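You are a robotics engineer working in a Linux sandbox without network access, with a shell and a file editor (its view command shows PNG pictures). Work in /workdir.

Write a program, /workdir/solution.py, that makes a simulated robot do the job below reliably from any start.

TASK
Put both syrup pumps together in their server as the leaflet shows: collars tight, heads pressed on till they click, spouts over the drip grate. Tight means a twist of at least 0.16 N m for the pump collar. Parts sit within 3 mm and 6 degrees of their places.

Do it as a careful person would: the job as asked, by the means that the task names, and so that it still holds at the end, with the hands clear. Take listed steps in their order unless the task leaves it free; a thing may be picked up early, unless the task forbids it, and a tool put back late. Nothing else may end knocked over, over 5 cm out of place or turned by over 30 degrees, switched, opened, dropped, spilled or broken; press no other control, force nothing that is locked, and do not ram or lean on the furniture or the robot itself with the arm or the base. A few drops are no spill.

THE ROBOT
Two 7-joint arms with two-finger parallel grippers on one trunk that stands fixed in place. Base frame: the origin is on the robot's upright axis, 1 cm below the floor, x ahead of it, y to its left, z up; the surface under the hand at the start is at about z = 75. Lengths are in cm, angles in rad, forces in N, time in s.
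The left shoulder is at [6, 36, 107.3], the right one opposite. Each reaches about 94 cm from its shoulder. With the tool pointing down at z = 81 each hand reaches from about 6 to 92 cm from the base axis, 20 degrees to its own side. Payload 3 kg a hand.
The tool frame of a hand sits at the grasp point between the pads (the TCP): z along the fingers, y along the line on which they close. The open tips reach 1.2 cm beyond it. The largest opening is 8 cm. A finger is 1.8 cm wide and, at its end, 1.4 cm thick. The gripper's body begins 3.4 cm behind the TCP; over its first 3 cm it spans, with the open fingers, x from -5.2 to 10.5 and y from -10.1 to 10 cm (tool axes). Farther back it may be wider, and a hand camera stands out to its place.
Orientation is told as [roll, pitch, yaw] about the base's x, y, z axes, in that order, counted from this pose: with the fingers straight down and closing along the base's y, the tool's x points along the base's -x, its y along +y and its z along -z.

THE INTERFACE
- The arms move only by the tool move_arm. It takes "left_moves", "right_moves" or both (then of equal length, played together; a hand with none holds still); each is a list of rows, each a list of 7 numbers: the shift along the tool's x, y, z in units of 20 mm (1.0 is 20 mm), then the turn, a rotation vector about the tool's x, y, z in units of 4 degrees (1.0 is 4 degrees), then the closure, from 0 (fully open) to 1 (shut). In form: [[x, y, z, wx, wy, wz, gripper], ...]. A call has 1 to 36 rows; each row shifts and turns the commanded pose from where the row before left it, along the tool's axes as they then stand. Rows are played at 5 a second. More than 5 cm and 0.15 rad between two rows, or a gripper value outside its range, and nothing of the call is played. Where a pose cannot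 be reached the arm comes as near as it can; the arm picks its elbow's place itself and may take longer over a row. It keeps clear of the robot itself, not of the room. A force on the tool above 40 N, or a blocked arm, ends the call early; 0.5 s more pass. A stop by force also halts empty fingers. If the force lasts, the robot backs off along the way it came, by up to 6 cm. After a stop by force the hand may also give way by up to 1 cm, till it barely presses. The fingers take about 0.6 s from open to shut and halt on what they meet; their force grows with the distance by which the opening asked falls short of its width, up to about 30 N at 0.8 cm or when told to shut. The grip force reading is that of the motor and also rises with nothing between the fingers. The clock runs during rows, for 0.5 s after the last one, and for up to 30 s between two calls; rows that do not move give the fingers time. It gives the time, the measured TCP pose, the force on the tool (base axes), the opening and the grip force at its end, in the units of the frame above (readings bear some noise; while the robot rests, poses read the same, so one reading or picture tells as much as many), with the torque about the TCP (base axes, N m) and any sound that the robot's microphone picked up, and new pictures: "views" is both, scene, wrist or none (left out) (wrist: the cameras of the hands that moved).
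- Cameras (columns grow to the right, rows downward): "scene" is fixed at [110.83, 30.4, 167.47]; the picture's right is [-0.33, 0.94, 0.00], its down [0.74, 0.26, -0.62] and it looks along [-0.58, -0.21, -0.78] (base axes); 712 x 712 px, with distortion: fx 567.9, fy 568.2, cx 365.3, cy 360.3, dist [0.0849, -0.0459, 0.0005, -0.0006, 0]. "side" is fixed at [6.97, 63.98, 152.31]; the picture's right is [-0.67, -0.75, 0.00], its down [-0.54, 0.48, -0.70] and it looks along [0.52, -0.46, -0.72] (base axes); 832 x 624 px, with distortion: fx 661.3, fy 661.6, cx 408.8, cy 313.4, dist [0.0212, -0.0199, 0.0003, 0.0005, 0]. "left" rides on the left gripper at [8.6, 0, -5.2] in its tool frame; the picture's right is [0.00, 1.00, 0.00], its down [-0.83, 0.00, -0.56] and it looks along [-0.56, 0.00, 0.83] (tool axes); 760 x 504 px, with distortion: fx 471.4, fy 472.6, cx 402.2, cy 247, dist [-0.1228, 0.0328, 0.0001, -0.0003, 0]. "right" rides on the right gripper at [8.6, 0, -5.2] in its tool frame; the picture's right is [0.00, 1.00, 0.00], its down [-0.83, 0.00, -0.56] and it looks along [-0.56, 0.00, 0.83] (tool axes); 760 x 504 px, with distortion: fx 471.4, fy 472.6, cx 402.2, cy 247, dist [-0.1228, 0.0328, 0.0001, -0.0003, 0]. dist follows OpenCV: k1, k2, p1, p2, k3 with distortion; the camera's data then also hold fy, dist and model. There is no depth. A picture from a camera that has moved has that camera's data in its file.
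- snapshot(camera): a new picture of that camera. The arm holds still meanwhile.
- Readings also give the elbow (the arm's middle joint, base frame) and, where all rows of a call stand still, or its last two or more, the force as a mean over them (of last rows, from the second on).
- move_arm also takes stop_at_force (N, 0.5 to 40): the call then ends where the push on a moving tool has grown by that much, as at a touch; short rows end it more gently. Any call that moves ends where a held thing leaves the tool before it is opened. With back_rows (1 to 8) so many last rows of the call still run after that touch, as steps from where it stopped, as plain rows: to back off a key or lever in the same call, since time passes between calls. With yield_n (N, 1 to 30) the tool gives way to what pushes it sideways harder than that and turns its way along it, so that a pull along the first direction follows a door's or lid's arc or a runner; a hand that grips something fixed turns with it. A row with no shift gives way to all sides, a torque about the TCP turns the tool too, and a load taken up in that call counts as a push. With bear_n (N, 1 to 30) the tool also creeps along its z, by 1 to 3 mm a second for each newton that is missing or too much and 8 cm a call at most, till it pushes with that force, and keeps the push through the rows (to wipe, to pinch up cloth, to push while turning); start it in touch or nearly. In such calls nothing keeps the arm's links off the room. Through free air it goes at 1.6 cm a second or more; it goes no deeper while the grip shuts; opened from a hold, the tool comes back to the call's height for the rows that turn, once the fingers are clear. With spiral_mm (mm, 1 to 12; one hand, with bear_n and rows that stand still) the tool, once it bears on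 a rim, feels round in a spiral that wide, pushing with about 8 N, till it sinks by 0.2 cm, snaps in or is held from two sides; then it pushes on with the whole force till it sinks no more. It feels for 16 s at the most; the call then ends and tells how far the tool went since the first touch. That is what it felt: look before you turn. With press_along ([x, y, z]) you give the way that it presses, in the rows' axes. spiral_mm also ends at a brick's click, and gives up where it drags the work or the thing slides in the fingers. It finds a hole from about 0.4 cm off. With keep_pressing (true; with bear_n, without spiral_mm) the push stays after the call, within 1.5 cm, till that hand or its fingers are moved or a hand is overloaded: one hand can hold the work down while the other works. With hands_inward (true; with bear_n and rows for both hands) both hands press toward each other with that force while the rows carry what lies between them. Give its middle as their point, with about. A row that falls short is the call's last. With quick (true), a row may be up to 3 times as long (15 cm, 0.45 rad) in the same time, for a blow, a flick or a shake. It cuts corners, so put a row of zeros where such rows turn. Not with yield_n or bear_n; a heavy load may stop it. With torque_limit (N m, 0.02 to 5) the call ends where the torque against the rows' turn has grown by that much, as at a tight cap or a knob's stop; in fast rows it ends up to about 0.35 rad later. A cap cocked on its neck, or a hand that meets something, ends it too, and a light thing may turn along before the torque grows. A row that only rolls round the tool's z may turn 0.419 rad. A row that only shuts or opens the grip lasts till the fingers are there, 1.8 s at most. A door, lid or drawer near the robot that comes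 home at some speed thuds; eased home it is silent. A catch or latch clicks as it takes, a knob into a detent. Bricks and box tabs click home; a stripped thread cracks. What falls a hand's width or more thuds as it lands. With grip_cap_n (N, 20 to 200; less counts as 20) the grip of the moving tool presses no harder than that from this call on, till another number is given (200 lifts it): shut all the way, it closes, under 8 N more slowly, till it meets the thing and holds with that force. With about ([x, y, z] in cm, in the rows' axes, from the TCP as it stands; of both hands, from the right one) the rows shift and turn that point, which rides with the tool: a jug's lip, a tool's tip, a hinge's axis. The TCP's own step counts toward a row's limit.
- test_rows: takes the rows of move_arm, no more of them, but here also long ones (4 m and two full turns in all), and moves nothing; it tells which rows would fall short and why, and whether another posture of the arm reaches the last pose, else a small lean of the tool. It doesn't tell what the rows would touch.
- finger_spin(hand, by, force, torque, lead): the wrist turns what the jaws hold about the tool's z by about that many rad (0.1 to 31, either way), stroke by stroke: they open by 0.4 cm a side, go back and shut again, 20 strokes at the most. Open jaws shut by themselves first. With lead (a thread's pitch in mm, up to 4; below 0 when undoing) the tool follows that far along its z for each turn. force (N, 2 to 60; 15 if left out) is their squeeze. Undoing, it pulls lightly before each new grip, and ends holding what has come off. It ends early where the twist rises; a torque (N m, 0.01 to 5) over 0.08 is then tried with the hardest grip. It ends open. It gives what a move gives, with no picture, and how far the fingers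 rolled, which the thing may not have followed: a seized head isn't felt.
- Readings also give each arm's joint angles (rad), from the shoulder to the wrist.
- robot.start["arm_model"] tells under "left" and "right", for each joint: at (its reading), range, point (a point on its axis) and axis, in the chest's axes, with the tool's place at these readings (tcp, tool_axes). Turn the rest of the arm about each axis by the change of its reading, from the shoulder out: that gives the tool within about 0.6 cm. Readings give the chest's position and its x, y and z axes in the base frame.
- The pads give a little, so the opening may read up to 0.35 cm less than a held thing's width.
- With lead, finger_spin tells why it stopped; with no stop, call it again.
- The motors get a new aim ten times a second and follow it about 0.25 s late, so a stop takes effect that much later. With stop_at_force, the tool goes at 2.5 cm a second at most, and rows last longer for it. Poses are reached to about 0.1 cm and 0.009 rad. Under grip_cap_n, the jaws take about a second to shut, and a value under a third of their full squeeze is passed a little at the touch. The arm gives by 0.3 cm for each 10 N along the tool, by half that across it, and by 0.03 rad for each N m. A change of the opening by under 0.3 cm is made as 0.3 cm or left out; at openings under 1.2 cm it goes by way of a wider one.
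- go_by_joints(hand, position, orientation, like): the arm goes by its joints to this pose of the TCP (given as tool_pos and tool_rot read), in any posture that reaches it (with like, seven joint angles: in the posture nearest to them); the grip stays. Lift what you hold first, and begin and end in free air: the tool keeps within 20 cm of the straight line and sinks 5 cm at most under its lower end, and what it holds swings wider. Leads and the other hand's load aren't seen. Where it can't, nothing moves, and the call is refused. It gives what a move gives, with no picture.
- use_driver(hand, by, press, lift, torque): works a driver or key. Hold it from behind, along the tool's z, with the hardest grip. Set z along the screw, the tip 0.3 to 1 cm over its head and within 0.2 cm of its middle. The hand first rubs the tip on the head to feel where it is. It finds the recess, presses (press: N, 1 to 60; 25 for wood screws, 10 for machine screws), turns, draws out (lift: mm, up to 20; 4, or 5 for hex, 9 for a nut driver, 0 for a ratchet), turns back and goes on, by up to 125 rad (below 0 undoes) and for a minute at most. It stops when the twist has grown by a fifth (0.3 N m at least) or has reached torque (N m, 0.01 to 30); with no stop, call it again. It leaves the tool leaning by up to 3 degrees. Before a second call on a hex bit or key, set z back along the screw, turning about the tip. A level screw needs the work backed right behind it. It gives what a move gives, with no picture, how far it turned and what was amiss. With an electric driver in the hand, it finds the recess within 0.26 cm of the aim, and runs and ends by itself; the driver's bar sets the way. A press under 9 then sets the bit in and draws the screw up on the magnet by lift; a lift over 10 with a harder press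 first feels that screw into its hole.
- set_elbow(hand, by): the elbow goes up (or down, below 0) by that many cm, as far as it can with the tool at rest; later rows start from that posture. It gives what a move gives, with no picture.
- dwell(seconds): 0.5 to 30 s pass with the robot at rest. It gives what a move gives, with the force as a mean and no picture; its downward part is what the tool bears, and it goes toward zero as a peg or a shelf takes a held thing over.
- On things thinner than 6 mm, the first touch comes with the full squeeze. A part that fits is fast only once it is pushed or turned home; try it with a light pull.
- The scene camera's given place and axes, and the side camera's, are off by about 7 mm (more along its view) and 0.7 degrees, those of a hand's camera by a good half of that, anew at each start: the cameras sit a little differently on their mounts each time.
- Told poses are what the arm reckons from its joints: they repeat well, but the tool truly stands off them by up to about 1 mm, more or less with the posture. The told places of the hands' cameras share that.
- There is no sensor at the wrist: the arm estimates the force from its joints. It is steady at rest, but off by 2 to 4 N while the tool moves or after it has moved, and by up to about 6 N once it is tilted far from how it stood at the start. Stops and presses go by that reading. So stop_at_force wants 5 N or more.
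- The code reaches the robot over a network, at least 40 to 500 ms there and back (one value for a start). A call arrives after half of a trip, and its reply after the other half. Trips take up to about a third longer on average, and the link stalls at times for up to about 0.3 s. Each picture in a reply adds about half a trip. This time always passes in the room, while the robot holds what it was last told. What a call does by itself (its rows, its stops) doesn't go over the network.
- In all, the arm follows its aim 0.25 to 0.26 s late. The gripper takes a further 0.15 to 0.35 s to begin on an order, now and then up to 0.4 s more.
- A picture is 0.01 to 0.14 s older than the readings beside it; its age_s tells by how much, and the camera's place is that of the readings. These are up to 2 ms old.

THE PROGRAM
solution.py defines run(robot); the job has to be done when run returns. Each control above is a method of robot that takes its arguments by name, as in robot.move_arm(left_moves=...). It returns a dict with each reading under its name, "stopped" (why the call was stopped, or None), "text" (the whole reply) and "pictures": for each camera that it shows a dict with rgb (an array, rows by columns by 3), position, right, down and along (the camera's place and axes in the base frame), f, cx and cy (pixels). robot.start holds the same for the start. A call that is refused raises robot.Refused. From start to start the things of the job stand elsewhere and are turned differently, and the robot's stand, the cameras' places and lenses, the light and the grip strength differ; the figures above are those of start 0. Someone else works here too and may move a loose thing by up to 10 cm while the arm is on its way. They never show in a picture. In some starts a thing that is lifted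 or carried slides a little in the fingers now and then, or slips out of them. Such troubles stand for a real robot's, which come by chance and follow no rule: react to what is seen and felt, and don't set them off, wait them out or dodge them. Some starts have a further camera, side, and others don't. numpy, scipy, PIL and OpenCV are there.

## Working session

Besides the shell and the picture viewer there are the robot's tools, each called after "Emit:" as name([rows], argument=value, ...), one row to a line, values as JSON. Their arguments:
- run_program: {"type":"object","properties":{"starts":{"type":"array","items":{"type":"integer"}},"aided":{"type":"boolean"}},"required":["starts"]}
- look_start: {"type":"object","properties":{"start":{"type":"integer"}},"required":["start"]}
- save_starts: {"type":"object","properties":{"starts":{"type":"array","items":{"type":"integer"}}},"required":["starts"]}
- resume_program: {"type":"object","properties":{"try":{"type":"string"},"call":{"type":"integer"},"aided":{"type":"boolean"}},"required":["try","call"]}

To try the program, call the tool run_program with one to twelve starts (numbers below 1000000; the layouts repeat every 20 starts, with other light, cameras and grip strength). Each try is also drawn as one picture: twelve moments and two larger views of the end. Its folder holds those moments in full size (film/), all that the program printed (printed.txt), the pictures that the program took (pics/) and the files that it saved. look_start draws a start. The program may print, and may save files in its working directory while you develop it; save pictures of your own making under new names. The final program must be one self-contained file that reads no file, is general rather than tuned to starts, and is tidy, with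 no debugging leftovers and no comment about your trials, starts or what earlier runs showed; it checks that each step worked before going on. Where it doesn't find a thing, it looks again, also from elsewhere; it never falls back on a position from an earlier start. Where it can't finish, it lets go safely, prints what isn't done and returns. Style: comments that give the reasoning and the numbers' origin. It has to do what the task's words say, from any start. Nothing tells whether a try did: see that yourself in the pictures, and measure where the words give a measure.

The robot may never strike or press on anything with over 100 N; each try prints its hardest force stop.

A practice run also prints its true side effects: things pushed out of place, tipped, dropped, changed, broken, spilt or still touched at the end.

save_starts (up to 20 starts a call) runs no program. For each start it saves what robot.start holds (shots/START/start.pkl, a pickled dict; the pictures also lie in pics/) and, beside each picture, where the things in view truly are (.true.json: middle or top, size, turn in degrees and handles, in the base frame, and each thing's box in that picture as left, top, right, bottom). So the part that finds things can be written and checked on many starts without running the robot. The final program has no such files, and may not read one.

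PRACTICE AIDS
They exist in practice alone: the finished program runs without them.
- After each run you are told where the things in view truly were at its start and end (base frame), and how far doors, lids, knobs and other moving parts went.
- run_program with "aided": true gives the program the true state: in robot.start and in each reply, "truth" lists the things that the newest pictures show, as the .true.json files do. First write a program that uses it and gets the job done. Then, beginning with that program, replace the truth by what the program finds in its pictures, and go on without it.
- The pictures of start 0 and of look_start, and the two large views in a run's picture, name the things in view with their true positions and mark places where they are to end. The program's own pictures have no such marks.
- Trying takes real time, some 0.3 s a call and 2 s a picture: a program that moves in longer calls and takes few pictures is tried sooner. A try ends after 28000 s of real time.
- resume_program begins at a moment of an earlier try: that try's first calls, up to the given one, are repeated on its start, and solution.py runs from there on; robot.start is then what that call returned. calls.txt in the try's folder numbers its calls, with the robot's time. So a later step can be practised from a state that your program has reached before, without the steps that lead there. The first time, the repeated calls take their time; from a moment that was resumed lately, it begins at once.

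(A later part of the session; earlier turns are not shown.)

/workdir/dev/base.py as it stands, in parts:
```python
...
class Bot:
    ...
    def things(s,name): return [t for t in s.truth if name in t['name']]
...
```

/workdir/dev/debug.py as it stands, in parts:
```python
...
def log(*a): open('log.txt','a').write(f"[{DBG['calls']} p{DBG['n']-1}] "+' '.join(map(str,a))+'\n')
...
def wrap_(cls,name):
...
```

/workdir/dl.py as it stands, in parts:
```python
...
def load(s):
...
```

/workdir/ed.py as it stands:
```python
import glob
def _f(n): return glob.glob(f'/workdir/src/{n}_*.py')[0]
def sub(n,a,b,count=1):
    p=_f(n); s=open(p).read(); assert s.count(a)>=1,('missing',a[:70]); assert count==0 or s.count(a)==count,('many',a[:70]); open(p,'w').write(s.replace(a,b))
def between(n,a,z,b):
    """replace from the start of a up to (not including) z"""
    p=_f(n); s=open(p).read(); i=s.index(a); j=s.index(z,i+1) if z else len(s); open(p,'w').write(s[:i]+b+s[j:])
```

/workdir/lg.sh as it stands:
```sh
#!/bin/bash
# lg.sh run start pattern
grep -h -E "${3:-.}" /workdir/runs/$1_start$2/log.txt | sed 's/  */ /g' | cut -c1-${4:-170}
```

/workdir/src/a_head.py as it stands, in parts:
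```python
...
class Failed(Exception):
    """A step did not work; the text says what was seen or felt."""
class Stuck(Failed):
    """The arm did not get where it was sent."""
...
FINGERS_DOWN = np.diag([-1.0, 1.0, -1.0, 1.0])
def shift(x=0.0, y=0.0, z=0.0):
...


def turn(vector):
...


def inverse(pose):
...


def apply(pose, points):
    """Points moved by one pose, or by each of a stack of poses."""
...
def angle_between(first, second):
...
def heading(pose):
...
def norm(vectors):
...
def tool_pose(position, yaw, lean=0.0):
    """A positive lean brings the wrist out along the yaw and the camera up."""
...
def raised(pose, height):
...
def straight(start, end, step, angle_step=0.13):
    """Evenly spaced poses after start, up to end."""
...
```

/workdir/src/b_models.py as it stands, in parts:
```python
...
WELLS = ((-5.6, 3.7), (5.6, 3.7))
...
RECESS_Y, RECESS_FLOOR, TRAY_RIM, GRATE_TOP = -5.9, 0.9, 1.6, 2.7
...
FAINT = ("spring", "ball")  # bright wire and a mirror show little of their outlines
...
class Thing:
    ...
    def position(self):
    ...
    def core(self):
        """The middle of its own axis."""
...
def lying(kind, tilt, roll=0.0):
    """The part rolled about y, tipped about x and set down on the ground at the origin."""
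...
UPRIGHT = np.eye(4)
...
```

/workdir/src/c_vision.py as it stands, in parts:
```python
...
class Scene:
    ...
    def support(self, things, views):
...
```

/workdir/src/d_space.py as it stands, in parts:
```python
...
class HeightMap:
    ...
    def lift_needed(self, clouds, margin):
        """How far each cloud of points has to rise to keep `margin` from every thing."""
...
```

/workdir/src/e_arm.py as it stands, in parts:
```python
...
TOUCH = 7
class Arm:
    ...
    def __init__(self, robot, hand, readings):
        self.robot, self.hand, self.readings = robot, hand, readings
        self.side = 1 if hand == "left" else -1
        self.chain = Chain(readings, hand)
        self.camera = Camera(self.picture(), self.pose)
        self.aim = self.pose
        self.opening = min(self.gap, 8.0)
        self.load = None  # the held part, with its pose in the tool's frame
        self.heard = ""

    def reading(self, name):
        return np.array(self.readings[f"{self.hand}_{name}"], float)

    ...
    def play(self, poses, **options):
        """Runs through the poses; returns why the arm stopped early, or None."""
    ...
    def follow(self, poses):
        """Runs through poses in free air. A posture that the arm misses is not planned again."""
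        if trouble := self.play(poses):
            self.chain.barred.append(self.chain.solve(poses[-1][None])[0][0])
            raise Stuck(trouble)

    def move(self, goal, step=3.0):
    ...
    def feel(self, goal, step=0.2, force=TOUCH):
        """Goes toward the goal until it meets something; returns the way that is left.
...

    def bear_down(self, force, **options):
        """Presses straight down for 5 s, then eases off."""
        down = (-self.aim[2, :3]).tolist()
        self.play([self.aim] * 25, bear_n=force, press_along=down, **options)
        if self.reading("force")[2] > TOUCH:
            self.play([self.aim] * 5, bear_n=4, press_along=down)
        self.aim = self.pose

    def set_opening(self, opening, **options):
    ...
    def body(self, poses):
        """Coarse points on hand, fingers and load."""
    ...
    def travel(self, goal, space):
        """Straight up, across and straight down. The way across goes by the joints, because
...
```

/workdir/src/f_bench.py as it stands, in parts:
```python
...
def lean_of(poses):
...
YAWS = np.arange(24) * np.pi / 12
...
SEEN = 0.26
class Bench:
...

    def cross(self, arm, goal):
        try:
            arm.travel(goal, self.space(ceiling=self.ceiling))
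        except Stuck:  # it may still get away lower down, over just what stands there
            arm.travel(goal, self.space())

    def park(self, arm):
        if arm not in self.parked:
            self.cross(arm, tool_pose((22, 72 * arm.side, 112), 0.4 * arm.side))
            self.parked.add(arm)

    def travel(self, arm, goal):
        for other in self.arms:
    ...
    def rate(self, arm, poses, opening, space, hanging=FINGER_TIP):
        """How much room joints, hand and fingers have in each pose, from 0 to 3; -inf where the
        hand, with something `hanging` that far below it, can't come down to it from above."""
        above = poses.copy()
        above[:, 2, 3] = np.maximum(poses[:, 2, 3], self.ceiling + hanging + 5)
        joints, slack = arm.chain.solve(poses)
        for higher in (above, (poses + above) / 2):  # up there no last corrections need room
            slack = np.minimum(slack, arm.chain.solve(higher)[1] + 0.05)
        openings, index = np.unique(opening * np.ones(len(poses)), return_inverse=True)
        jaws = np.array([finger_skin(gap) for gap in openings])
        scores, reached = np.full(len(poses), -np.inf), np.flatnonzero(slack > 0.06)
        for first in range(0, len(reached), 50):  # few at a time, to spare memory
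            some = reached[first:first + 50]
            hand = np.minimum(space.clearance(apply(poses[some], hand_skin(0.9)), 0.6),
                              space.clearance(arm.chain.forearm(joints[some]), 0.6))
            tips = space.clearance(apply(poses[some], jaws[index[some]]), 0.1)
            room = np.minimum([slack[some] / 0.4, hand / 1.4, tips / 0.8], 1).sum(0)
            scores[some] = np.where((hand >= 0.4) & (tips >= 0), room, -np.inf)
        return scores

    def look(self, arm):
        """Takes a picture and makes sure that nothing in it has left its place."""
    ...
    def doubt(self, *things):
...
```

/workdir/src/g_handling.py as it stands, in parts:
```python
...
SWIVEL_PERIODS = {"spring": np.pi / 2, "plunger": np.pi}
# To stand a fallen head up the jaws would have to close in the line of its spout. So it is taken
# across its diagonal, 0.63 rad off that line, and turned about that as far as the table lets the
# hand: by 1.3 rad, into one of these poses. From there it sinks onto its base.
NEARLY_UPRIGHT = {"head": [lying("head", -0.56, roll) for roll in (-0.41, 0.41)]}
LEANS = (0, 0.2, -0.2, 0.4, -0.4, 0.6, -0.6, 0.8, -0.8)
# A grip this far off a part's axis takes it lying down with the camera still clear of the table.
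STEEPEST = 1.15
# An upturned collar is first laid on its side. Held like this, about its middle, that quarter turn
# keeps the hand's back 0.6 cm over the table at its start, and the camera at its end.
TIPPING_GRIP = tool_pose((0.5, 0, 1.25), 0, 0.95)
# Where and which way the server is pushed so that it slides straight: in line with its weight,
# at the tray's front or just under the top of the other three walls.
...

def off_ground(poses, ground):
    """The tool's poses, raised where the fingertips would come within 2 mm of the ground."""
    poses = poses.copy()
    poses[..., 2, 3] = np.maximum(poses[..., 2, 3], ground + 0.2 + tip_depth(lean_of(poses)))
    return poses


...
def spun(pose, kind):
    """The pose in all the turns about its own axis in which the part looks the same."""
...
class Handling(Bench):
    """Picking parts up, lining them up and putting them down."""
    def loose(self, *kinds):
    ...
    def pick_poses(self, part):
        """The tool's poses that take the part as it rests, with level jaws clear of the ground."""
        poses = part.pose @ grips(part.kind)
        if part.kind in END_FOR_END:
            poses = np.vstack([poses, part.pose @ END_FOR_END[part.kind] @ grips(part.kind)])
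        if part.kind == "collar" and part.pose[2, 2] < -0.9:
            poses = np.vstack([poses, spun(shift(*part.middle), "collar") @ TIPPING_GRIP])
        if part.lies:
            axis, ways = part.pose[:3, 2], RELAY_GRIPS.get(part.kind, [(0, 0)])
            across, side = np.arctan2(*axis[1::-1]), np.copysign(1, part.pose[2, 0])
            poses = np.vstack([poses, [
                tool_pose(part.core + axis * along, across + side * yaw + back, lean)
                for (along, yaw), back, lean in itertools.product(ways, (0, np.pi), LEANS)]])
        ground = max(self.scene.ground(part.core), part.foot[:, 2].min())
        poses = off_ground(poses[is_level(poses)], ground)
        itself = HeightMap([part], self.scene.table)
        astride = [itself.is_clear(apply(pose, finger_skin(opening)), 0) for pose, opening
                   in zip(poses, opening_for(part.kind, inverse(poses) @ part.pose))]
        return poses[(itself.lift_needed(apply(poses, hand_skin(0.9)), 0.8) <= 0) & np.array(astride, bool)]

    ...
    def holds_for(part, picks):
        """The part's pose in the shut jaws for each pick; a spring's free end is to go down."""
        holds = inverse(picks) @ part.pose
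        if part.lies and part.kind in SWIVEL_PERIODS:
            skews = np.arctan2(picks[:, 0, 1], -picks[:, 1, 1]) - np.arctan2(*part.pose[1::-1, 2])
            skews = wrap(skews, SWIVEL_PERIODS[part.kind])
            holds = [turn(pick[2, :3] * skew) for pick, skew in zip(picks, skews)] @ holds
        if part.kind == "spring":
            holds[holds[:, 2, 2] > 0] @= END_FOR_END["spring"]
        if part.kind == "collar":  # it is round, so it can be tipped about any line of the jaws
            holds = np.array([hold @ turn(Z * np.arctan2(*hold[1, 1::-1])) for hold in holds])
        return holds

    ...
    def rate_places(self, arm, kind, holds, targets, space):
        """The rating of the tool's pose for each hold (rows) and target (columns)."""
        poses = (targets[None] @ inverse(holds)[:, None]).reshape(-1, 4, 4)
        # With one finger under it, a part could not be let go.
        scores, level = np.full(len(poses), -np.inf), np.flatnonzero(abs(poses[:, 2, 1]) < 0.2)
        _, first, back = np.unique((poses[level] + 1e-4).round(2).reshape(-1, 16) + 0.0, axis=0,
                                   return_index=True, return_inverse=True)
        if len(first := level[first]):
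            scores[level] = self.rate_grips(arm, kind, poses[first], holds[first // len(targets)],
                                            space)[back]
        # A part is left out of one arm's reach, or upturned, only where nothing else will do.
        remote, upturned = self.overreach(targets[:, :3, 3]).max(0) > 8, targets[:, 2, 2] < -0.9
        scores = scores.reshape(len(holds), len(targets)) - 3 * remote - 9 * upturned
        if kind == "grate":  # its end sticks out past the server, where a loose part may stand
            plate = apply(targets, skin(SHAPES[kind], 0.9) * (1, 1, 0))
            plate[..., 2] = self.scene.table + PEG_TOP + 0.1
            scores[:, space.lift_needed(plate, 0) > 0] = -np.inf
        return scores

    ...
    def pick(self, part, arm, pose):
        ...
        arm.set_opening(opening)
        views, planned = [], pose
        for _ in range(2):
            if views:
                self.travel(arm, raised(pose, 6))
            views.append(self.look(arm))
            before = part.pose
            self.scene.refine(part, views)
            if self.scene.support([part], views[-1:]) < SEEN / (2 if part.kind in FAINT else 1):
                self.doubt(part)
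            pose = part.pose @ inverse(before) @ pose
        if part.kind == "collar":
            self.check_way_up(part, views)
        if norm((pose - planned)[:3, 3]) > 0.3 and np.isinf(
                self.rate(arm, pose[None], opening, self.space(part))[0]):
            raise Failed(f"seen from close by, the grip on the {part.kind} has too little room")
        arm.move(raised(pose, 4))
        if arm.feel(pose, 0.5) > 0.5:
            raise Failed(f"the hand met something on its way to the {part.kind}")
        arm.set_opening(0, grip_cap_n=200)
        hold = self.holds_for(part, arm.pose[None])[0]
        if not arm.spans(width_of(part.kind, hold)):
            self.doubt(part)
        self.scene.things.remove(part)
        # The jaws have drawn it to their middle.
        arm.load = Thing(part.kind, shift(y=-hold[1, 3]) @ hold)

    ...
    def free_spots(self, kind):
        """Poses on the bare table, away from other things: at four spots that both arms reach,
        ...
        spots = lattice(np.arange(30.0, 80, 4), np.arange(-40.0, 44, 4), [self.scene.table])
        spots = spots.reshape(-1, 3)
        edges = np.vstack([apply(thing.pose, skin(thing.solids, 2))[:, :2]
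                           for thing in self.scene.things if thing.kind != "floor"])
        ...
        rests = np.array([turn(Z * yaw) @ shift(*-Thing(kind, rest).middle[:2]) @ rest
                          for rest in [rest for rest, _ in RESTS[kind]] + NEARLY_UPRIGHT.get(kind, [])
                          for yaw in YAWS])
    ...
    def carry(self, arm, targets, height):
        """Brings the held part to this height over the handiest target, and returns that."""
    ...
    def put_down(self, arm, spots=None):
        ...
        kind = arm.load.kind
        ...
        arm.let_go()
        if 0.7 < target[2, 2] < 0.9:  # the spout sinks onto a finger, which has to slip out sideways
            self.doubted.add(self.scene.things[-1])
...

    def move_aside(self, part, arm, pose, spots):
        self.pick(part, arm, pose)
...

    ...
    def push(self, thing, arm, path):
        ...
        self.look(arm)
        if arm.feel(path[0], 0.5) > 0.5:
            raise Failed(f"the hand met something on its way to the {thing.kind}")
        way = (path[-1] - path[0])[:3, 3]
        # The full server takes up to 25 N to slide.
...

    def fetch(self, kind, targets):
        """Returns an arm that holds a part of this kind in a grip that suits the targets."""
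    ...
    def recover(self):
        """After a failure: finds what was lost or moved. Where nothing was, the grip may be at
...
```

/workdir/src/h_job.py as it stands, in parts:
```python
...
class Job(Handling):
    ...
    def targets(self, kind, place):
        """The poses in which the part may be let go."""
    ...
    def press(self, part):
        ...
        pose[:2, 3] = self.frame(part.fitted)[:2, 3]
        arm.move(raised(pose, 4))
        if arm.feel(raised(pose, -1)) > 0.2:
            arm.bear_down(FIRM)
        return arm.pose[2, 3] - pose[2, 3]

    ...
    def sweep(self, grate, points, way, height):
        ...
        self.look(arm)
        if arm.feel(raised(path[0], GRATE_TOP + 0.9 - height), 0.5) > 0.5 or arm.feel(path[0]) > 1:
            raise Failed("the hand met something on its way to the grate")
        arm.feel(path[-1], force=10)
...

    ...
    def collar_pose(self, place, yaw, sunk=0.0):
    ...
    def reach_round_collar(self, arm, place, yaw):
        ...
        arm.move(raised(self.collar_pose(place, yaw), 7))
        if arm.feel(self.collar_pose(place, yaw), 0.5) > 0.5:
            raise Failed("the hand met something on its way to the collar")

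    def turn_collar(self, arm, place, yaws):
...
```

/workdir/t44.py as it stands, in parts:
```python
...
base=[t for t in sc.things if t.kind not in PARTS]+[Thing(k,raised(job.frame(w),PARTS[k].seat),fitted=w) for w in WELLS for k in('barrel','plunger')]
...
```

```bash
cd /workdir && cat > e1.py <<'E'
from ed import *
# --- arm
sub('e','''        self.heard = ""

    def reading''','''        self.heard = ""
        self.hindered = []  # poses on the way to which the hand met something

    def reading''')
sub('e','''            raise Stuck(trouble)
''','''            raise Failed(trouble) if "force" in trouble else Stuck(trouble)
''')
sub('e','''    def bear_down(''','''    def descend(self, goal):
        if self.feel(goal, 0.5) > 0.5:
            self.hindered.append(goal)
            raise Failed(f"the {self.hand} hand met something on its way down")

    def bear_down(''')
# --- bench
between('f','    def cross(','    def park(','''    def cross(self, arm, goal):
        """Goes to the goal, and feels its way once it is within 8 mm of anything."""
        space = self.space()
        lift = max(space.lift_needed(arm.body(goal), 0.8), 0)
        try:
            arm.travel(raised(goal, lift), self.space(ceiling=self.ceiling))
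        except Stuck:  # it may still get away lower down, over just what stands there
            arm.travel(raised(goal, lift), space)
        if lift:
            arm.descend(goal)

''')
sub('f','''            scores[some] = np.where((hand >= 0.4) & (tips >= 0), room, -np.inf)
''','''            scores[some] = np.where((hand >= 0.4) & (tips >= 0), room, -np.inf)
        for pose in arm.hindered:
            scores -= 2 * (norm((poses - pose)[:, :2, 3]) + 5 * angle_between(pose, poses) < 0.9)
''')
# --- handling
sub('g','''            if self.scene.support([part], views[-1:]) < SEEN / (2 if part.kind in FAINT else 1):
                self.doubt(part)
''','''            least = SEEN / (2 if part.kind in FAINT else 1)
            if part not in self.cleared and self.scene.support([part], views[-1:]) < least:
                self.doubt(part)
''')
sub('g','if part.kind == "collar":\n            self.check_way_up','if part.kind == "collar" and not part.lies:\n            self.check_way_up')
sub('g','''        arm.move(raised(pose, 4))
        if arm.feel(pose, 0.5) > 0.5:
            raise Failed(f"the hand met something on its way to the {part.kind}")
''','''        arm.move(raised(pose, 6))
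        arm.descend(pose)
''')
sub('g','shift(y=-hold[1, 3]) @ hold)','shift(y=-Thing(part.kind, hold).core[1]) @ hold)')
sub('g','''        if arm.feel(path[0], 0.5) > 0.5:
            raise Failed(f"the hand met something on its way to the {thing.kind}")
''','''        arm.descend(path[0])
''')
between('g','# To stand a fallen head up','LEANS = ','''# To stand a fallen head up the jaws would have to close in the line of its spout. So it is taken
# across its diagonal, 0.63 rad off that line, and turned about that as far as the table lets the
# hand, by 1.3 rad: into the first two of these poses, from which it sinks onto its base. From the
# other two an upturned head sinks onto its side.
TOPPLING = {"head": [lying("head", tilt, roll * side)
                     for tilt, roll in ((-0.56, 0.41), (0.05, 1.9)) for side in (-1, 1)]}
''')
between('g','# An upturned collar is first laid','# Where and which way','''# An upturned collar or head is first laid on its side. Held like this, at its upper end, that turn
# keeps the hand's back 0.6 cm over the table at its start, and the camera at its end.
TIPPING_GRIP = tool_pose((0.5, 0, 0.3), 0, 0.95)
''')
sub('g','''        if part.kind == "collar" and part.pose[2, 2] < -0.9:
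            poses = np.vstack([poses, spun(shift(*part.middle), "collar") @ TIPPING_GRIP])
''','''        if part.kind in ("collar", "head") and part.pose[2, 2] < -0.9:
            end = shift(*part.position) @ turn(Z * heading(part.pose))
            poses = np.vstack([poses, spun(end, "collar") @ TIPPING_GRIP])
''')
sub('g','NEARLY_UPRIGHT.get','TOPPLING.get')
between('g','        if 0.7 < target[2, 2] < 0.9:','    def move_aside','''        if any(abs(target[2, 2] - pose[2, 2]) < 0.01 for pose in TOPPLING.get(kind, [])):
            # The spout may now rest on a finger, which lets it down by turning upright.
            self.doubted.add(self.scene.things[-1])
            upright = tool_pose(arm.aim[:3, 3], heading(arm.aim @ FINGERS_DOWN))
            arm.play(straight(arm.aim, upright, 1, 0.05), stop_at_force=TOUCH)

''')
sub('h','''        if arm.feel(raised(path[0], GRATE_TOP + 0.9 - height), 0.5) > 0.5 or arm.feel(path[0]) > 1:
''','''        arm.descend(raised(path[0], GRATE_TOP + 0.9 - height))
        if arm.feel(path[0]) > 1:
''')
sub('h','''        if arm.feel(self.collar_pose(place, yaw), 0.5) > 0.5:
            raise Failed("the hand met something on its way to the collar")
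''','''        arm.descend(self.collar_pose(place, yaw))
''')
E
python3 e1.py; cat t44.py; cat build.py; ls dev; grep -h -o 'stopped in row.\{0,120\}' runs/0[23]*/log.txt | sed 's/[0-9.]\+/N/g' | cut -c1-110 | sort | uniq -c | sort -rn | head
```

```text
from t11 import *
import time
job,sc=setup(16)
base=[t for t in sc.things if t.kind not in PARTS]+[Thing(k,raised(job.frame(w),PARTS[k].seat),fitted=w) for w in WELLS for k in('barrel','plunger')]
for r in (1,2,3):
  for yaw in (.3,2,4):
    h=Thing('head',shift(63,28,sc.table)@turn(Z*yaw)@RESTS['head'][r][0]); sc.things=base+[h]; t0=time.time(); LOG.clear()
    try: job.fetch('head',job.targets('head',WELLS[0]))
    except Failed as f:
        h=sc.things[-1]; a=[a for a in job.arms if a not in job.parked][0]; print(f,LOG,round(time.time()-t0),h.core-Z*sc.table,h.pose[2,:3],a.aim[2,:3])
import glob,sys
# build.py final | build.py [until=kind] [resume=statefile] [extra=file]
s=''.join(open(f).read() for f in sorted(glob.glob('/workdir/src/*.py')))
if 'final' not in sys.argv:
    o=dict(a.split('=') for a in sys.argv[1:])
    s+=f"\nUNTIL={o.get('until')!r}\nRESUME={open(o['resume'],'rb').read() if 'resume' in o else None!r}\n"+open('/workdir/dev/debug.py').read()+(open(o['extra']).read() if 'extra' in o else '')
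open('/workdir/solution.py','w').write(s); compile(s,'s','exec')
base.py
debug.py
e1.py
e2.py
e3.py
e4.py
e5.py
e6.py
e7.py
e8.py
gather.py
x1.py
x2.py
x3.py
x4.py
x5.py
x6.py
x7.py
x8.py
x9.py
      6 stopped in row N (left hand): the force on the tool passed its limit at N N (the readings are from after the s
      5 stopped in row N (right hand): the force on the tool passed its limit at N N (the readings are from after the 
      3 stopped in row N (right hand): it sank and bears again, or is held from two sides; the commanded pose is now t
      3 stopped in row N (left hand): it sank and bears again, or is held from two sides; the commanded pose is now th
```

```bash
cd /workdir && python3 t44.py | sed 's/  */ /g' | cut -c1-200; cat > dev/x10.py <<'E'
# practice only: tumbles a head again and again, to exercise its righting
@wrap_(Job,'complete')
def _(old,self,kind,place):
    rng=np.random.default_rng(int(self.scene.table*1e5)%99991); T=self.targets('head',WELLS[0])
    other=max(self.loose('head'),key=lambda h:abs(h.position[1])); l0=Handling.loose
    Handling.loose=lambda s,*k:[p for p in l0(s,*k) if not(k and p is other)]
    for cycle in range(7):
        for attempt in range(7):
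            try:
                self.recover(); arm=self.fetch('head',T); break
            except Lost: raise
            except Failed as f: log('!',f)
        else: raise Failed('gave up')
        log('RECOVERED',attempt)
        if cycle==6: break
        spots=self.free_spots('head'); places=np.unique(spots[spots[:,2,2]>.99][:,:3,3].round(1),axis=0)
        mid=apply(spots[0],Thing('head',UPRIGHT).bounds).mean(0)
        for tilt in np.arange(-1.9,-.5,.1):
            G=np.array([shift(*mid[:2],self.scene.table+3.5)@turn(Z*y)@turn(Y*rng.uniform(-.15,.15))@turn(X*tilt) for y in YAWS])
            G=G[lean_of(G@inverse(arm.load.pose))<1.3]
            if len(G) and np.isfinite(self.rate_places(arm,'head',arm.load.pose[None],G,self.space())).any(): break
        t=self.carry(arm,G,0); arm.load=None; arm.set_opening(8); h=Thing('head',shift(*mid[:2],self.scene.table)); self.scene.things.append(h); self.doubted.add(h); log('DROP',round(tilt,1))
    raise Failed('until')
E
python3 build.py extra=dev/x10.py
```

```text
 UNREACHABLE [52.47 22.52 76.45]
the head was put down to be taken anew ['heaL0.4'] 2 [52.49 22.49 2.15] [-0.34 -0.53 0.78] [-0. -0. -1.]
the arm finds no clear way ['heaL0.4'] 2 [63. 28. 1.7] [-0.99 0.13 0. ] [-0. -0. -1.]
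the arm finds no clear way ['heaR0.8'] 2 [63. 28. 1.7] [-0.99 0.13 0. ] [-0. -0. -1.]
the arm finds no clear way ['heaR0.4'] 2 [63. 28. 1.7] [0.99 0.13 0. ] [-0. -0. -1.]
the arm finds no clear way ['heaL0.4'] 1 [63. 28. 1.7] [0.99 0.13 0. ] [-0. -0. -1.]
the arm finds no clear way ['heaL0.4'] 2 [63. 28. 1.7] [0.99 0.13 0. ] [-0. -0. -1.]
the arm finds no clear way ['heaL1.0'] 18 [63. 28. 1.45] [-0. 0.03 -1. ] [-0. -0. -1.]
the arm finds no clear way ['heaL1.0'] 19 [63. 28. 1.45] [-0. 0.03 -1. ] [-0. -0. -1.]
the arm finds no clear way ['heaL1.0'] 15 [63. 28. 1.45] [-0. 0.03 -1. ] [-0. -0. -1.]
```

```bash
cd /workdir && cat > e1.py <<'E'
from ed import *
sub('g','''def off_ground(''','''def is_toppling(kind, poses):
    return np.isin(poses[..., 2, 2].round(3), [pose[2, 2].round(3) for pose in TOPPLING.get(kind, [])])


def without_lean(pose):
    return tool_pose(pose[:3, 3], heading(pose @ FINGERS_DOWN))


def off_ground(''')
sub('g','''        # A part is left out of one arm's reach''','''        if len(some := np.flatnonzero(np.tile(is_toppling(kind, targets), len(holds)) & np.isfinite(scores))):
            scores[some] += self.rate(arm, np.array([*map(without_lean, poses[some])]), 8, space) - 3
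        # A part is left out of one arm's reach''')
between('g','        if any(abs(target[2, 2] - pose[2, 2])','    def move_aside','''        if is_toppling(kind, target):
            # The spout may now rest on a finger, which lets it down by turning upright.
            self.doubted.add(self.scene.things[-1])
            arm.play(straight(arm.aim, without_lean(arm.aim), 1, 0.05), stop_at_force=TOUCH)

''')
E
python3 e1.py; python3 t44.py | sed 's/  */ /g' | cut -c1-200; python3 build.py extra=dev/x10.py
```

```text
the head was put down to be taken anew ['heaL0.4'] 2 [49.52 28. 2.15] [-0.34 -0.53 0.78] [-0. 0. -1.]
the head was put down to be taken anew ['heaL0.4'] 2 [49.05 26.24 2.15] [-0.34 -0.53 0.78] [-0. 0. -1.]
the head was put down to be taken anew ['heaR0.8'] 2 [53.09 23.4 2.15] [-0.34 -0.53 0.78] [-0. 0. -1.]
the head was put down to be taken anew ['heaR0.4'] 2 [45.09 24.6 2.16] [ 0.34 -0.53 0.78] [-0. -0. -1.]
the head was put down to be taken anew ['heaL0.4'] 2 [50.91 23.4 2.16] [ 0.34 -0.53 0.78] [-0. 0. -1.]
the head was put down to be taken anew ['heaL0.4'] 2 [54.91 23.4 2.16] [ 0.34 -0.53 0.78] [-0. 0. -1.]
the head was put down to be taken anew ['heaL1.0'] 18 [54. 18.93 2.06] [-0.95 0.05 -0.32] [ 0. -0. -1.]
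the head was put down to be taken anew ['heaL1.0'] 20 [54. 18.93 2.06] [-0.95 0.05 -0.32] [-0. 0. -1.]
the head was put down to be taken anew ['heaL1.0'] 16 [ 38. -15.86 2.06] [ 0.95 0.05 -0.32] [-0. 0. -1.]
```

Emit:
run_program(starts=[63,76], aided=true)

```text
start 63: the program ran to its end; ended at 1416 s after 763 calls; force stops 0; side effects: none; picture: runs/039_start63/film.png
truly, at the start (base frame, cm): syrup server middle [65.1, -4.3, 79.6], turned -99.0 degrees; drip grate middle [45.2, -11.0, 74.9], turned -73.0 degrees; pump barrel middle [73.5, 18.0, 79.8], turned -141.0 degrees; valve ball middle [63.7, -50.3, 74.8], turned -4.0 degrees; pump spring middle [75.2, -41.2, 76.3], turned 130.0 degrees; pump plunger middle [47.0, -25.4, 78.4], turned -152.0 degrees; pump barrel middle [85.5, 32.9, 79.8], turned 165.0 degrees; valve ball middle [53.6, -47.9, 74.8], turned -160.0 degrees; pump spring middle [70.4, -34.7, 77.1], turned -107.0 degrees; pump plunger middle [58.5, -38.3, 79.2], turned -110.0 degrees; pump collar middle [58.4, 31.5, 75.1], turned -157.0 degrees; pump head middle [56.6, 16.3, 75.4], turned 139.0 degrees; pump collar middle [46.3, 10.7, 75.1], turned -38.0 degrees; pump head middle [45.8, 37.7, 75.4], turned 113.0 degrees; drying board middle [61.2, -33.3, 75.0], turned -100.0 degrees
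truly, at the end (base frame, cm): syrup server middle [65.1, -4.3, 79.6], turned -99.0 degrees; drip grate middle [45.2, -11.0, 74.9], turned -73.0 degrees; pump barrel middle [46.1, -40.1, 77.7], turned 45.0 degrees; valve ball middle [63.7, -50.3, 74.8], turned -4.0 degrees; pump spring middle [75.2, -41.2, 76.3], turned 130.0 degrees; pump plunger middle [50.0, 3.9, 78.4], turned -153.0 degrees; pump barrel middle [85.5, 32.9, 79.8], turned 165.0 degrees; valve ball middle [53.6, -47.9, 74.8], turned -160.0 degrees; pump spring middle [70.4, -34.7, 77.1], turned -107.0 degrees; pump plunger middle [58.5, -38.3, 79.2], turned -110.0 degrees; pump collar middle [46.0, 20.0, 75.1], turned -155.0 degrees; pump head middle [62.7, 14.6, 75.2], turned 90.0 degrees; pump collar middle [46.3, 10.7, 75.1], turned -38.0 degrees; pump head middle [45.8, 37.7, 75.4], turned 113.0 degrees
truly, parts that move: breakfast box inner wall turns from 90 (shut) to 0 (open) degrees: 0 at the start, 0 to 0 on the way, 0 at the end
[758 p138] Stopped: gave up. Not done: grate, barrel, barrel, ball, ball, spring, spring, plunger, plunger, collar, collar, head, head.

start 76: the program ran to its end; ended at 1280 s after 670 calls; force stops 0; side effects: none; picture: runs/039_start76/film.png
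truly, at the start (base frame, cm): syrup server middle [53.3, -0.7, 79.8], turned -91.0 degrees; drip grate middle [33.6, -12.2, 75.1], turned 92.0 degrees; pump barrel middle [75.9, 8.7, 80.0], turned 10.0 degrees; valve ball middle [59.3, -25.9, 75.8], turned 9.0 degrees; pump spring middle [67.6, 0.0, 76.4], turned 22.0 degrees; pump plunger middle [53.1, -16.2, 78.6], turned 171.0 degrees; pump barrel middle [81.4, 23.2, 80.0], turned -174.0 degrees; valve ball middle [40.8, -30.7, 75.0], turned 37.0 degrees; pump spring middle [47.1, -45.1, 76.4], turned -54.0 degrees; pump plunger middle [44.8, -15.8, 78.6], turned -20.0 degrees; pump collar middle [51.7, 19.1, 75.3], turned 144.0 degrees; pump head middle [41.4, 23.7, 75.5], turned 49.0 degrees; pump collar middle [39.3, 40.4, 75.3], turned 144.0 degrees; pump head middle [60.1, 33.0, 75.5], turned 100.0 degrees; drying board middle [54.3, -29.6, 75.2], turned -98.0 degrees; syrup pump leaflet middle [81.8, -23.4, 87.4], turned -88.0 degrees
truly, at the end (base frame, cm): syrup server middle [53.3, -0.7, 79.8], turned -91.0 degrees; drip grate middle [33.6, -12.2, 75.1], turned 92.0 degrees; pump barrel middle [75.9, 8.7, 80.0], turned 10.0 degrees; valve ball middle [59.3, -25.9, 75.8], turned 9.0 degrees; pump spring middle [67.6, 0.0, 76.4], turned 22.0 degrees; pump plunger middle [53.1, -16.2, 78.6], turned 171.0 degrees; pump barrel middle [81.4, 23.2, 80.0], turned -174.0 degrees; valve ball middle [40.8, -30.7, 75.0], turned 37.0 degrees; pump spring middle [47.1, -45.1, 76.4], turned -54.0 degrees; pump plunger middle [44.8, -15.8, 78.6], turned -20.0 degrees; pump collar middle [38.1, 16.0, 75.3], turned 160.0 degrees; pump head middle [50.2, 19.9, 75.5], turned 60.0 degrees; pump collar middle [39.3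, 40.4, 75.3], turned 144.0 degrees; pump head middle [60.1, 33.0, 75.5], turned 100.0 degrees; breakfast box right front ear middle [33.1, -76.4, 74.3], turned to -0.0 degrees (shut 90.0, open 0.0); applesauce cup middle [38.6, -59.2, 75.9], turned -95.0 degrees
truly, parts that move: breakfast box right front ear turns from 90 (shut) to 0 (open) degrees: -0 at the start, -0 to -0 on the way, -0 at the end; breakfast box inner wall turns from 90 (shut) to 0 (open) degrees: 0 at the start, 0 to 0 on the way, 0 at the end
[655 p113] Stopped: until. Not done: grate, barrel, barrel, ball, ball, spring, spring, plunger, plunger, collar, collar, head, head.
```

```bash
cd /workdir && for s in 63 76; do ./lg.sh 039 $s 'DROP|RECOV|found|pick |!|STOP' 100 | grep -v 'anew'; echo; done
```

```text
[48 p15] pick head right [53.84 13.13 73.96] lean 0.0 
[59 p17] RECOVERED 0
[63 p17] DROP -1.2
[77 p20] found head p18 [48.94 18.84 1.33] [ 0.04 -0.06 0.09] a-0.1 t175/178
[77 p20] pick head right [50.08 22.79 76.81] lean 0.9 
[110 p26] found head p24 [58.01 16.28 1.16] [ 0.01 -0.02 -0.08] a0.8 t90/90
[110 p26] pick head left [54.59 13.61 75.66] lean 0.4 lies
[143 p32] found head p30 [49.25 25.28 1.16] [-0.05 -0.02 -0.08] a0.5 t90/90
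[143 p32] pick head left [52.14 22.03 75.66] lean 0.4 lies
[147 p33] ! the collar is not seen where it was
[156 p36] found collar p34 [53.93 34.06 1.1 ] [ 0.03 -0.04 -0.04] a0.0 t0/0
[156 p36] pick head left [52.14 22.03 75.66] lean 0.8 lies
[174 p39] . l stop7 z 2.06 off [ 0.07 -0.02 0.4 ] F [0.1 0.1 0.4] gap 3.96 STOP 9 /9 
[175 p39] . l stop7 z 2.06 off [ 0.06 -0.03 0.4 ] F [-0.5 0.4 1. ] gap 3.96 STOP 2 /2 
[187 p42] found head p40 [59.09 14.06 1.4 ] [-0.01 -0.04 -0.04] a0.3 t1/0
[187 p42] pick head right [55.6 16.3 73.96] lean 0.0 
[201 p44] RECOVERED 4
[205 p44] DROP -1.2
[219 p47] found head p45 [46.62 19.76 1.16] [ 0.02 -0.04 -0.08] a-1.9 t90/90
[219 p47] pick head right [46.02 24.06 75.66] lean 0.4 lies
[253 p53] found head p51 [59.62 13.93 1.33] [ 0.02 -0.07 0.09] a0.2 t175/178
[253 p53] pick head right [62.26 17.09 76.81] lean 1.0 
[283 p59] found head p57 [54.1 15.86 1.16] [-0. 0.06 -0.08] a1.2 t90/90
[283 p59] pick head right [57.5 18.56 75.66] lean 0.8 lies
[313 p65] found head p63 [48.36 24.68 1.4 ] [-0.04 -0.02 -0.04] a-0.4 t1/0
[313 p65] pick head right [52.51 24.5 73.96] lean 0.0 
[324 p67] RECOVERED 3
[326 p67] . r J z 17.72 off [ 0.12 4.86 -2.42] F [ 0.7 -0.5 0.3] gap 3.4 the robot refused (it found
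[330 p67] DROP -1.2
[344 p70] found head p68 [52.24 20.21 1.33] [0.04 0.01 0.09] a-0.7 t175/178
[344 p70] pick head right [53.66 16.36 76.81] lean 0.0 
[366 p73] pick head right [44.94 23.97 76.81] lean 1.0 
[380 p75] . r J z 21.08 off [-14.03 2.12 0.93] F [ 0.8 -0.7 1.6] gap 3.2 the robot refused (it found
[400 p79] found head p77 [61.87 24.35 1.16] [-0.03 0.05 -0.08] a1.0 t90/90
[400 p79] pick plunger left [ 47. -25.44 73.96] lean 0.0 
[423 p82] pick head right [58.4 21.72 75.66] lean 0.0 lies
[446 p85] pick collar left [53.93 34.06 73.96] lean 0.2 
[468 p88] . l stop7 z 1.7 off [ 0.05 -0.03 0.3 ] F [-1. 0.5 0.7] gap 4.55 STOP 9 /9 
[469 p88] . l stop7 z 1.7 off [ 0.04 -0.02 0.3 ] F [-1.4 0. 1.8] gap 4.55 STOP 2 /2 
[470 p88] pick head left [51.58 12.39 75.66] lean 0.4 lies
[489 p91] . l stop7 z 1.98 off [0.06 0.05 0.27] F [-1.1 1.1 4.3] gap 3.96 STOP 9 /9 
[490 p91] . l stop7 z 1.98 off [0.07 0.04 0.27] F [-1.4 1.4 4.4] gap 3.96 STOP 2 /2 
[502 p94] found head p92 [63.44 30.7 1.16] [-0.06 -0.1 -0.08] a1.0 t90/90
[502 p94] pick barrel left [73.53 18.01 73.96] lean 0.4 
[520 p97] pick head left [59.35 32.17 75.66] lean 0.8 lies
[540 p100] . l stop7 z 2.09 off [ 0.06 -0.04 0.37] F [0.4 1.5 1.6] gap 3.99 STOP 9 /9 
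[541 p100] . l stop7 z 2.09 off [ 0.04 -0.04 0.37] F [0.8 1.4 2.3] gap 3.99 STOP 2 /2 
[554 p103] found head p101 [66.95 18.49 1.4 ] [-0.05 -0.01 -0.04] a-0.2 t1/0
[554 p103] pick head left [63.1 20.06 73.96] lean 0.0 
[565 p105] RECOVERED 5
[570 p105] DROP -1.2
[583 p108] found head p106 [54.14 28.06 1.16] [-0.06 -0.04 -0.08] a-0.1 t90/90
[583 p108] pick head right [56.29 24.29 75.66] lean 0.4 lies
[596 p110] . r J z 19.68 off [-3.63 4.52 0.7 ] F [ 1.5 -1.5 0.8] gap 3.96 the robot refused (it foun
[616 p114] found head p112 [58.7 14.28 1.16] [-0. -0.02 -0.08] a-0.9 t90/90
[616 p114] pick head right [58.78 18.63 75.66] lean 0.0 lies
[634 p117] . r stop7 z 1.73 off [0.04 0.02 0.36] F [0.8 0.4 2.2] gap 2.67 STOP 9 /9 
[636 p117] pick head right [53.71 24.34 75.66] lean 0.4 lies
[667 p123] found head p121 [63.37 14.74 1.16] [-0.03 0.04 -0.08] a-0.9 t90/90
[667 p123] pick head right [61.2 18.51 75.66] lean 0.0 lies
[686 p126] pick head right [51.58 19.61 75.66] lean 0.4 lies
[717 p132] found head p130 [63.55 14.74 1.16] [ 0.05 0.04 -0.08] a-0.9 t90/90
[717 p132] pick head right [61.45 18.54 75.66] lean 0.0 lies
[735 p135] . r stop7 z 1.99 off [-0.01 0.04 1.02] F [ 2.8 -2.4 2.7] gap 3.96 STOP 7 /9 
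[736 p135] . r stop7 z 1.98 off [-0.02 0.04 1.01] F [ 1.7 -1.3 1.9] gap 3.96 STOP 4 /6 
[737 p135] pick head right [51.58 19.61 75.66] lean 0.4 lies
[758 p138] ! Stopped: gave up. Not done: grate, barrel, barrel, ball, ball, spring, spring, plunger,

[48 p15] pick head right [38.23 26.58 74.11] lean 0.0 
[59 p17] RECOVERED 0
[63 p17] DROP -1.2
[77 p20] found head p18 [44.29 20.09 1.33] [-0.01 0.19 0.13] a1.0 t175/178
[77 p20] pick head left [42.18 23.62 76.95] lean 1.0 
[108 p26] found head p24 [66.02 24.34 1.16] [-0.08 0.04 -0.03] a1.1 t90/90
[108 p26] pick head left [61.71 23.79 75.81] lean 0.0 lies
[126 p29] . l stop7 z 1.71 off [-0.03 -0. 1.05] F [ 1.3 -0.4 -0.2] gap 2.7 STOP 6 /9 
[127 p29] . l stop7 z 1.71 off [-0.03 -0.01 1.05] F [ 1.1 -0.4 -0.1] gap 2.7 STOP 3 /6 
[128 p29] pick head right [42.85 15.74 75.81] lean 0.4 lies
[151 p32] . r stop7 z 1.99 off [0.08 0.03 0.27] F [-2.1 -1. 1.8] gap 3.99 STOP 9 /9 
[164 p35] found head p33 [47.45 29.18 1.16] [-0.05 0.08 -0.03] a1.2 t90/90
[164 p35] pick collar right [51.65 19.23 74.11] lean 0.0 
[182 p38] . r stop7 z 1.59 off [0.05 0.02 0.37] F [-0.8 0.4 1.2] gap 4.53 STOP 9 /9 
[183 p38] . r stop7 z 1.59 off [0.06 0.04 0.37] F [-0.4 0.1 0.5] gap 4.53 STOP 2 /2 
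[184 p38] pick head left [45.04 25.55 75.81] lean 0.8 lies
[219 p44] found head p42 [55.17 18.73 1.4 ] [-0.13 0.13 0.01] a0.1 t1/0
[219 p44] pick head right [51.38 20.41 74.11] lean 0.2 
[234 p46] RECOVERED 4
[238 p46] DROP -1.0
[252 p49] found head p47 [47.31 32.34 1.4 ] [-0.09 0.24 0.01] a-0.4 t1/0
[252 p49] pick head right [44.21 29.58 74.11] lean 0.0 
[267 p51] RECOVERED 0
[271 p51] DROP -1.2
[285 p54] found head p52 [36.82 23.07 1.16] [-0.08 0.17 -0.03] a0.5 t90/90
[285 p54] pick head left [39.71 19.82 75.81] lean 0.4 lies
[303 p57] . l stop7 z 2.19 off [0.05 0.01 0.34] F [-1.8 -0.5 -1.1] gap 3.99 STOP 9 /9 
[304 p57] . l stop7 z 2.19 off [0.05 0.01 0.34] F [-2.1 -0.5 -0.8] gap 3.99 STOP 2 /2 
[316 p60] found head p58 [53.42 18.6 1.16] [-0.08 0.2 -0.03] a0.8 t90/90
[316 p60] pick head right [53.65 22.94 75.81] lean 0.0 lies
[337 p63] . r stop7 z 1.92 off [-0. 0.09 0.7 ] F [-2.1 -1.5 1.3] gap 3.99 STOP 8 /9 
[338 p63] . r stop7 z 1.92 off [0.02 0.11 0.7 ] F [-1.8 -1. 1. ] gap 3.99 STOP 4 /4 
[339 p63] pick head left [46.29 24.34 75.81] lean 0.8 lies
[374 p69] found head p67 [55.02 18.78 1.4 ] [-0.08 0.18 0.01] a-0.1 t1/0
[374 p69] pick head right [51.18 20.34 74.11] lean 0.2 
[389 p71] RECOVERED 3
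[393 p71] DROP -1.0
[407 p74] found head p72 [46.67 31.58 1.4 ] [-0.13 0.18 0.01] a-0.2 t1/0
[407 p74] pick head right [43.3 29.15 74.11] lean 0.0 
[422 p76] RECOVERED 0
[426 p76] DROP -1.2
[440 p79] found head p77 [36.9 27.85 1.16] [-0.1 0.25 -0.03] a0.8 t90/90
[440 p79] pick head right [40.08 30.82 75.81] lean 0.0 lies
[462 p82] . r stop7 z 1.68 off [0.01 0.06 0.39] F [-0.3 -0.3 2.4] gap 2.7 STOP 9 /9 
[463 p82] . r stop7 z 1.68 off [0.02 0.02 0.39] F [-0.1 -0.5 1.9] gap 2.7 STOP 2 /2 
[464 p82] pick head right [49.27 26.86 75.81] lean 0.0 lies
[483 p85] . r stop7 z 1.71 off [0.09 0.03 0.35] F [ 0. -1.6 1.3] gap 2.7 STOP 9 /9 
[485 p85] pick head right [57.27 22.86 75.81] lean 0.8 lies
[504 p88] . r stop7 z 2.08 off [0.08 0.04 0.33] F [ 0.1 -1.1 -0.6] gap 3.99 STOP 9 /9 
[517 p91] found head p89 [39.35 28.5 1.4 ] [-0.05 0.1 0.01] a-0.3 t1/0
[517 p91] pick head right [43.31 27.26 74.11] lean 0.0 
[529 p93] RECOVERED 3
[531 p93] . r J z 17.76 off [ 2.77 0.05 -2.68] F [-1.2 0.8 -1.6] gap 3.39 the robot refused (it foun
[537 p93] DROP -1.2
[551 p96] found head p94 [40.11 21.6 1.33] [-0.09 0.2 0.13] a-0.2 t175/178
[551 p96] pick head left [43.42 19.17 76.95] lean 1.0 
[581 p102] found head p100 [54.33 19.97 1.16] [-0.17 0.17 -0.03] a0.7 t90/90
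[581 p102] pick head right [55.96 24. 75.81] lean 0.0 lies
[603 p105] . r stop7 z 1.7 off [ 0.08 -0.08 0.44] F [-1.3 -1.1 2.1] gap 2.7 STOP 9 /9 
[605 p105] pick head left [43.4 32.11 75.81] lean 0.8 lies
[640 p111] found head p109 [55.11 18.75 1.4 ] [-0.09 0.15 0.01] a0.8 t1/0
[640 p111] pick head right [51.41 20.64 74.11] lean 0.0 
[655 p113] RECOVERED 3
[655 p113] ! Stopped: until. Not done: grate, barrel, barrel, ball, ball, spring, spring, plunger, p
[662 p114] . r stop7 z 1.75 off [0.06 0.04 0.3 ] F [-0.9 -2.2 2.4] gap 3.39 STOP 9 /9 
```

```bash
cd /workdir && cp src/g_handling.py data/g_with_unlean.py && cat > e1.py <<'E'
from ed import *
between('g','def without_lean','def off_ground(','')
between('g','        if len(some := np.flatnonzero(np.tile(is_toppling','        # A part is left out','''        # A finger that leans more than this would lie under a toppling head's spout.
        scores[np.tile(is_toppling(kind, targets), len(holds)) & (lean_of(poses) > 0.6)] = -np.inf
''')
between('g','        if is_toppling(kind, target):','    def move_aside','''        if is_toppling(kind, target):
            self.doubted.add(self.scene.things[-1])

''')
E
python3 e1.py; python3 build.py extra=dev/x10.py
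```

```text
(no output)
```

Emit:
run_program(starts=[63,69], aided=true)

```text
start 63: the program ran to its end; ended at 1299 s after 717 calls; force stops 0; side effects: sy head0 on the floor; picture: runs/040_start63/film.png
truly, at the start (base frame, cm): syrup server middle [65.1, -4.3, 79.6], turned -99.0 degrees; drip grate middle [45.2, -11.0, 74.9], turned -73.0 degrees; pump barrel middle [73.5, 18.0, 79.8], turned -141.0 degrees; valve ball middle [63.7, -50.3, 74.8], turned -4.0 degrees; pump spring middle [75.2, -41.2, 76.3], turned 130.0 degrees; pump plunger middle [47.0, -25.4, 78.4], turned -152.0 degrees; pump barrel middle [85.5, 32.9, 79.8], turned 165.0 degrees; valve ball middle [53.6, -47.9, 74.8], turned -160.0 degrees; pump spring middle [70.4, -34.7, 77.1], turned -107.0 degrees; pump plunger middle [58.5, -38.3, 79.2], turned -110.0 degrees; pump collar middle [58.4, 31.5, 75.1], turned -157.0 degrees; pump head middle [56.6, 16.3, 75.4], turned 139.0 degrees; pump collar middle [46.3, 10.7, 75.1], turned -38.0 degrees; pump head middle [45.8, 37.7, 75.4], turned 113.0 degrees; drying board middle [61.2, -33.3, 75.0], turned -100.0 degrees
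truly, at the end (base frame, cm): syrup server middle [65.1, -4.3, 79.6], turned -99.0 degrees; drip grate middle [62.0, 19.7, 74.9], turned 46.0 degrees; pump barrel middle [70.1, 16.0, 77.7], turned -61.0 degrees; valve ball middle [63.7, -50.3, 74.8], turned -4.0 degrees; pump spring middle [75.2, -41.2, 76.3], turned 130.0 degrees; pump plunger middle [47.0, -25.4, 78.4], turned -152.0 degrees; pump barrel middle [45.9, -16.1, 79.8], turned 165.0 degrees; valve ball middle [53.6, -47.9, 74.8], turned -160.0 degrees; pump spring middle [70.4, -34.7, 77.1], turned -107.0 degrees; pump plunger middle [58.5, -38.3, 79.2], turned -110.0 degrees; pump collar middle [58.4, 31.5, 75.1], turned -157.0 degrees; pump head middle [84.4, 24.0, 1.2], turned 71.0 degrees; pump collar middle [46.3, 10.7, 75.1], turned -38.0 degrees; pump head middle [45.8, 37.7, 75.4], turned 113.0 degrees
[713 p146] Stopped: the head is nowhere to be seen. Not done: grate, barrel, barrel, ball, ball, spring, spring, plunger, plunger, collar, collar, head, head.

start 69: the program ran to its end; ended at 500 s after 234 calls; force stops 0; side effects: sy head0 on the floor; picture: runs/040_start69/film.png
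truly, at the start (base frame, cm): syrup server middle [61.3, 14.4, 80.2], turned -92.0 degrees; drip grate middle [43.8, 14.4, 75.5], turned -92.0 degrees; pump barrel middle [78.0, 41.3, 80.4], turned -87.0 degrees; valve ball middle [65.5, -20.9, 76.2], turned 35.0 degrees; pump spring middle [51.1, -11.0, 76.8], turned -34.0 degrees; pump plunger middle [65.9, -1.8, 79.0], turned -131.0 degrees; pump barrel middle [63.1, 54.0, 80.4], turned -89.0 degrees; valve ball middle [67.0, -9.8, 76.2], turned -90.0 degrees; pump spring middle [52.5, -2.4, 76.8], turned -88.0 degrees; pump plunger middle [46.1, -6.6, 79.0], turned 26.0 degrees; pump collar middle [68.8, 33.7, 75.7], turned 89.0 degrees; pump head middle [46.5, 35.5, 76.0], turned 122.0 degrees; pump collar middle [58.8, 37.0, 75.7], turned -81.0 degrees; pump head middle [51.2, 46.0, 76.0], turned 108.0 degrees; drying board middle [63.7, -14.3, 75.6], turned -87.0 degrees
truly, at the end (base frame, cm): syrup server middle [61.3, 14.4, 80.2], turned -92.0 degrees; drip grate middle [43.8, 14.4, 75.5], turned -92.0 degrees; pump barrel middle [78.0, 41.3, 80.4], turned -87.0 degrees; valve ball middle [65.5, -20.9, 76.2], turned 35.0 degrees; pump spring middle [51.1, -11.0, 76.8], turned -34.0 degrees; pump plunger middle [65.9, -1.8, 79.0], turned -131.0 degrees; pump barrel middle [63.1, 54.0, 80.4], turned -89.0 degrees; valve ball middle [67.0, -9.8, 76.2], turned -90.0 degrees; pump spring middle [52.5, -2.4, 76.8], turned -88.0 degrees; pump plunger middle [46.1, -6.6, 79.0], turned 26.0 degrees; pump collar middle [68.8, 33.7, 75.7], turned 89.0 degrees; pump head middle [97.3, -17.2, 1.8], turned 31.0 degrees; pump collar middle [58.8, 37.0, 75.7], turned -81.0 degrees; pump head middle [51.2, 46.0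, 76.0], turned 108.0 degrees
truly, parts that move: breakfast box inner wall turns from 90 (shut) to 0 (open) degrees: 0 at the start, 0 to 0 on the way, 0 at the end; breakfast box right front ear turns from 90 (shut) to 0 (open) degrees: -0 at the start, -0 to -0 on the way, -0 at the end
[230 p66] Stopped: the head is nowhere to be seen. Not done: grate, barrel, barrel, ball, ball, spring, spring, plunger, plunger, collar, collar, head, head.
```

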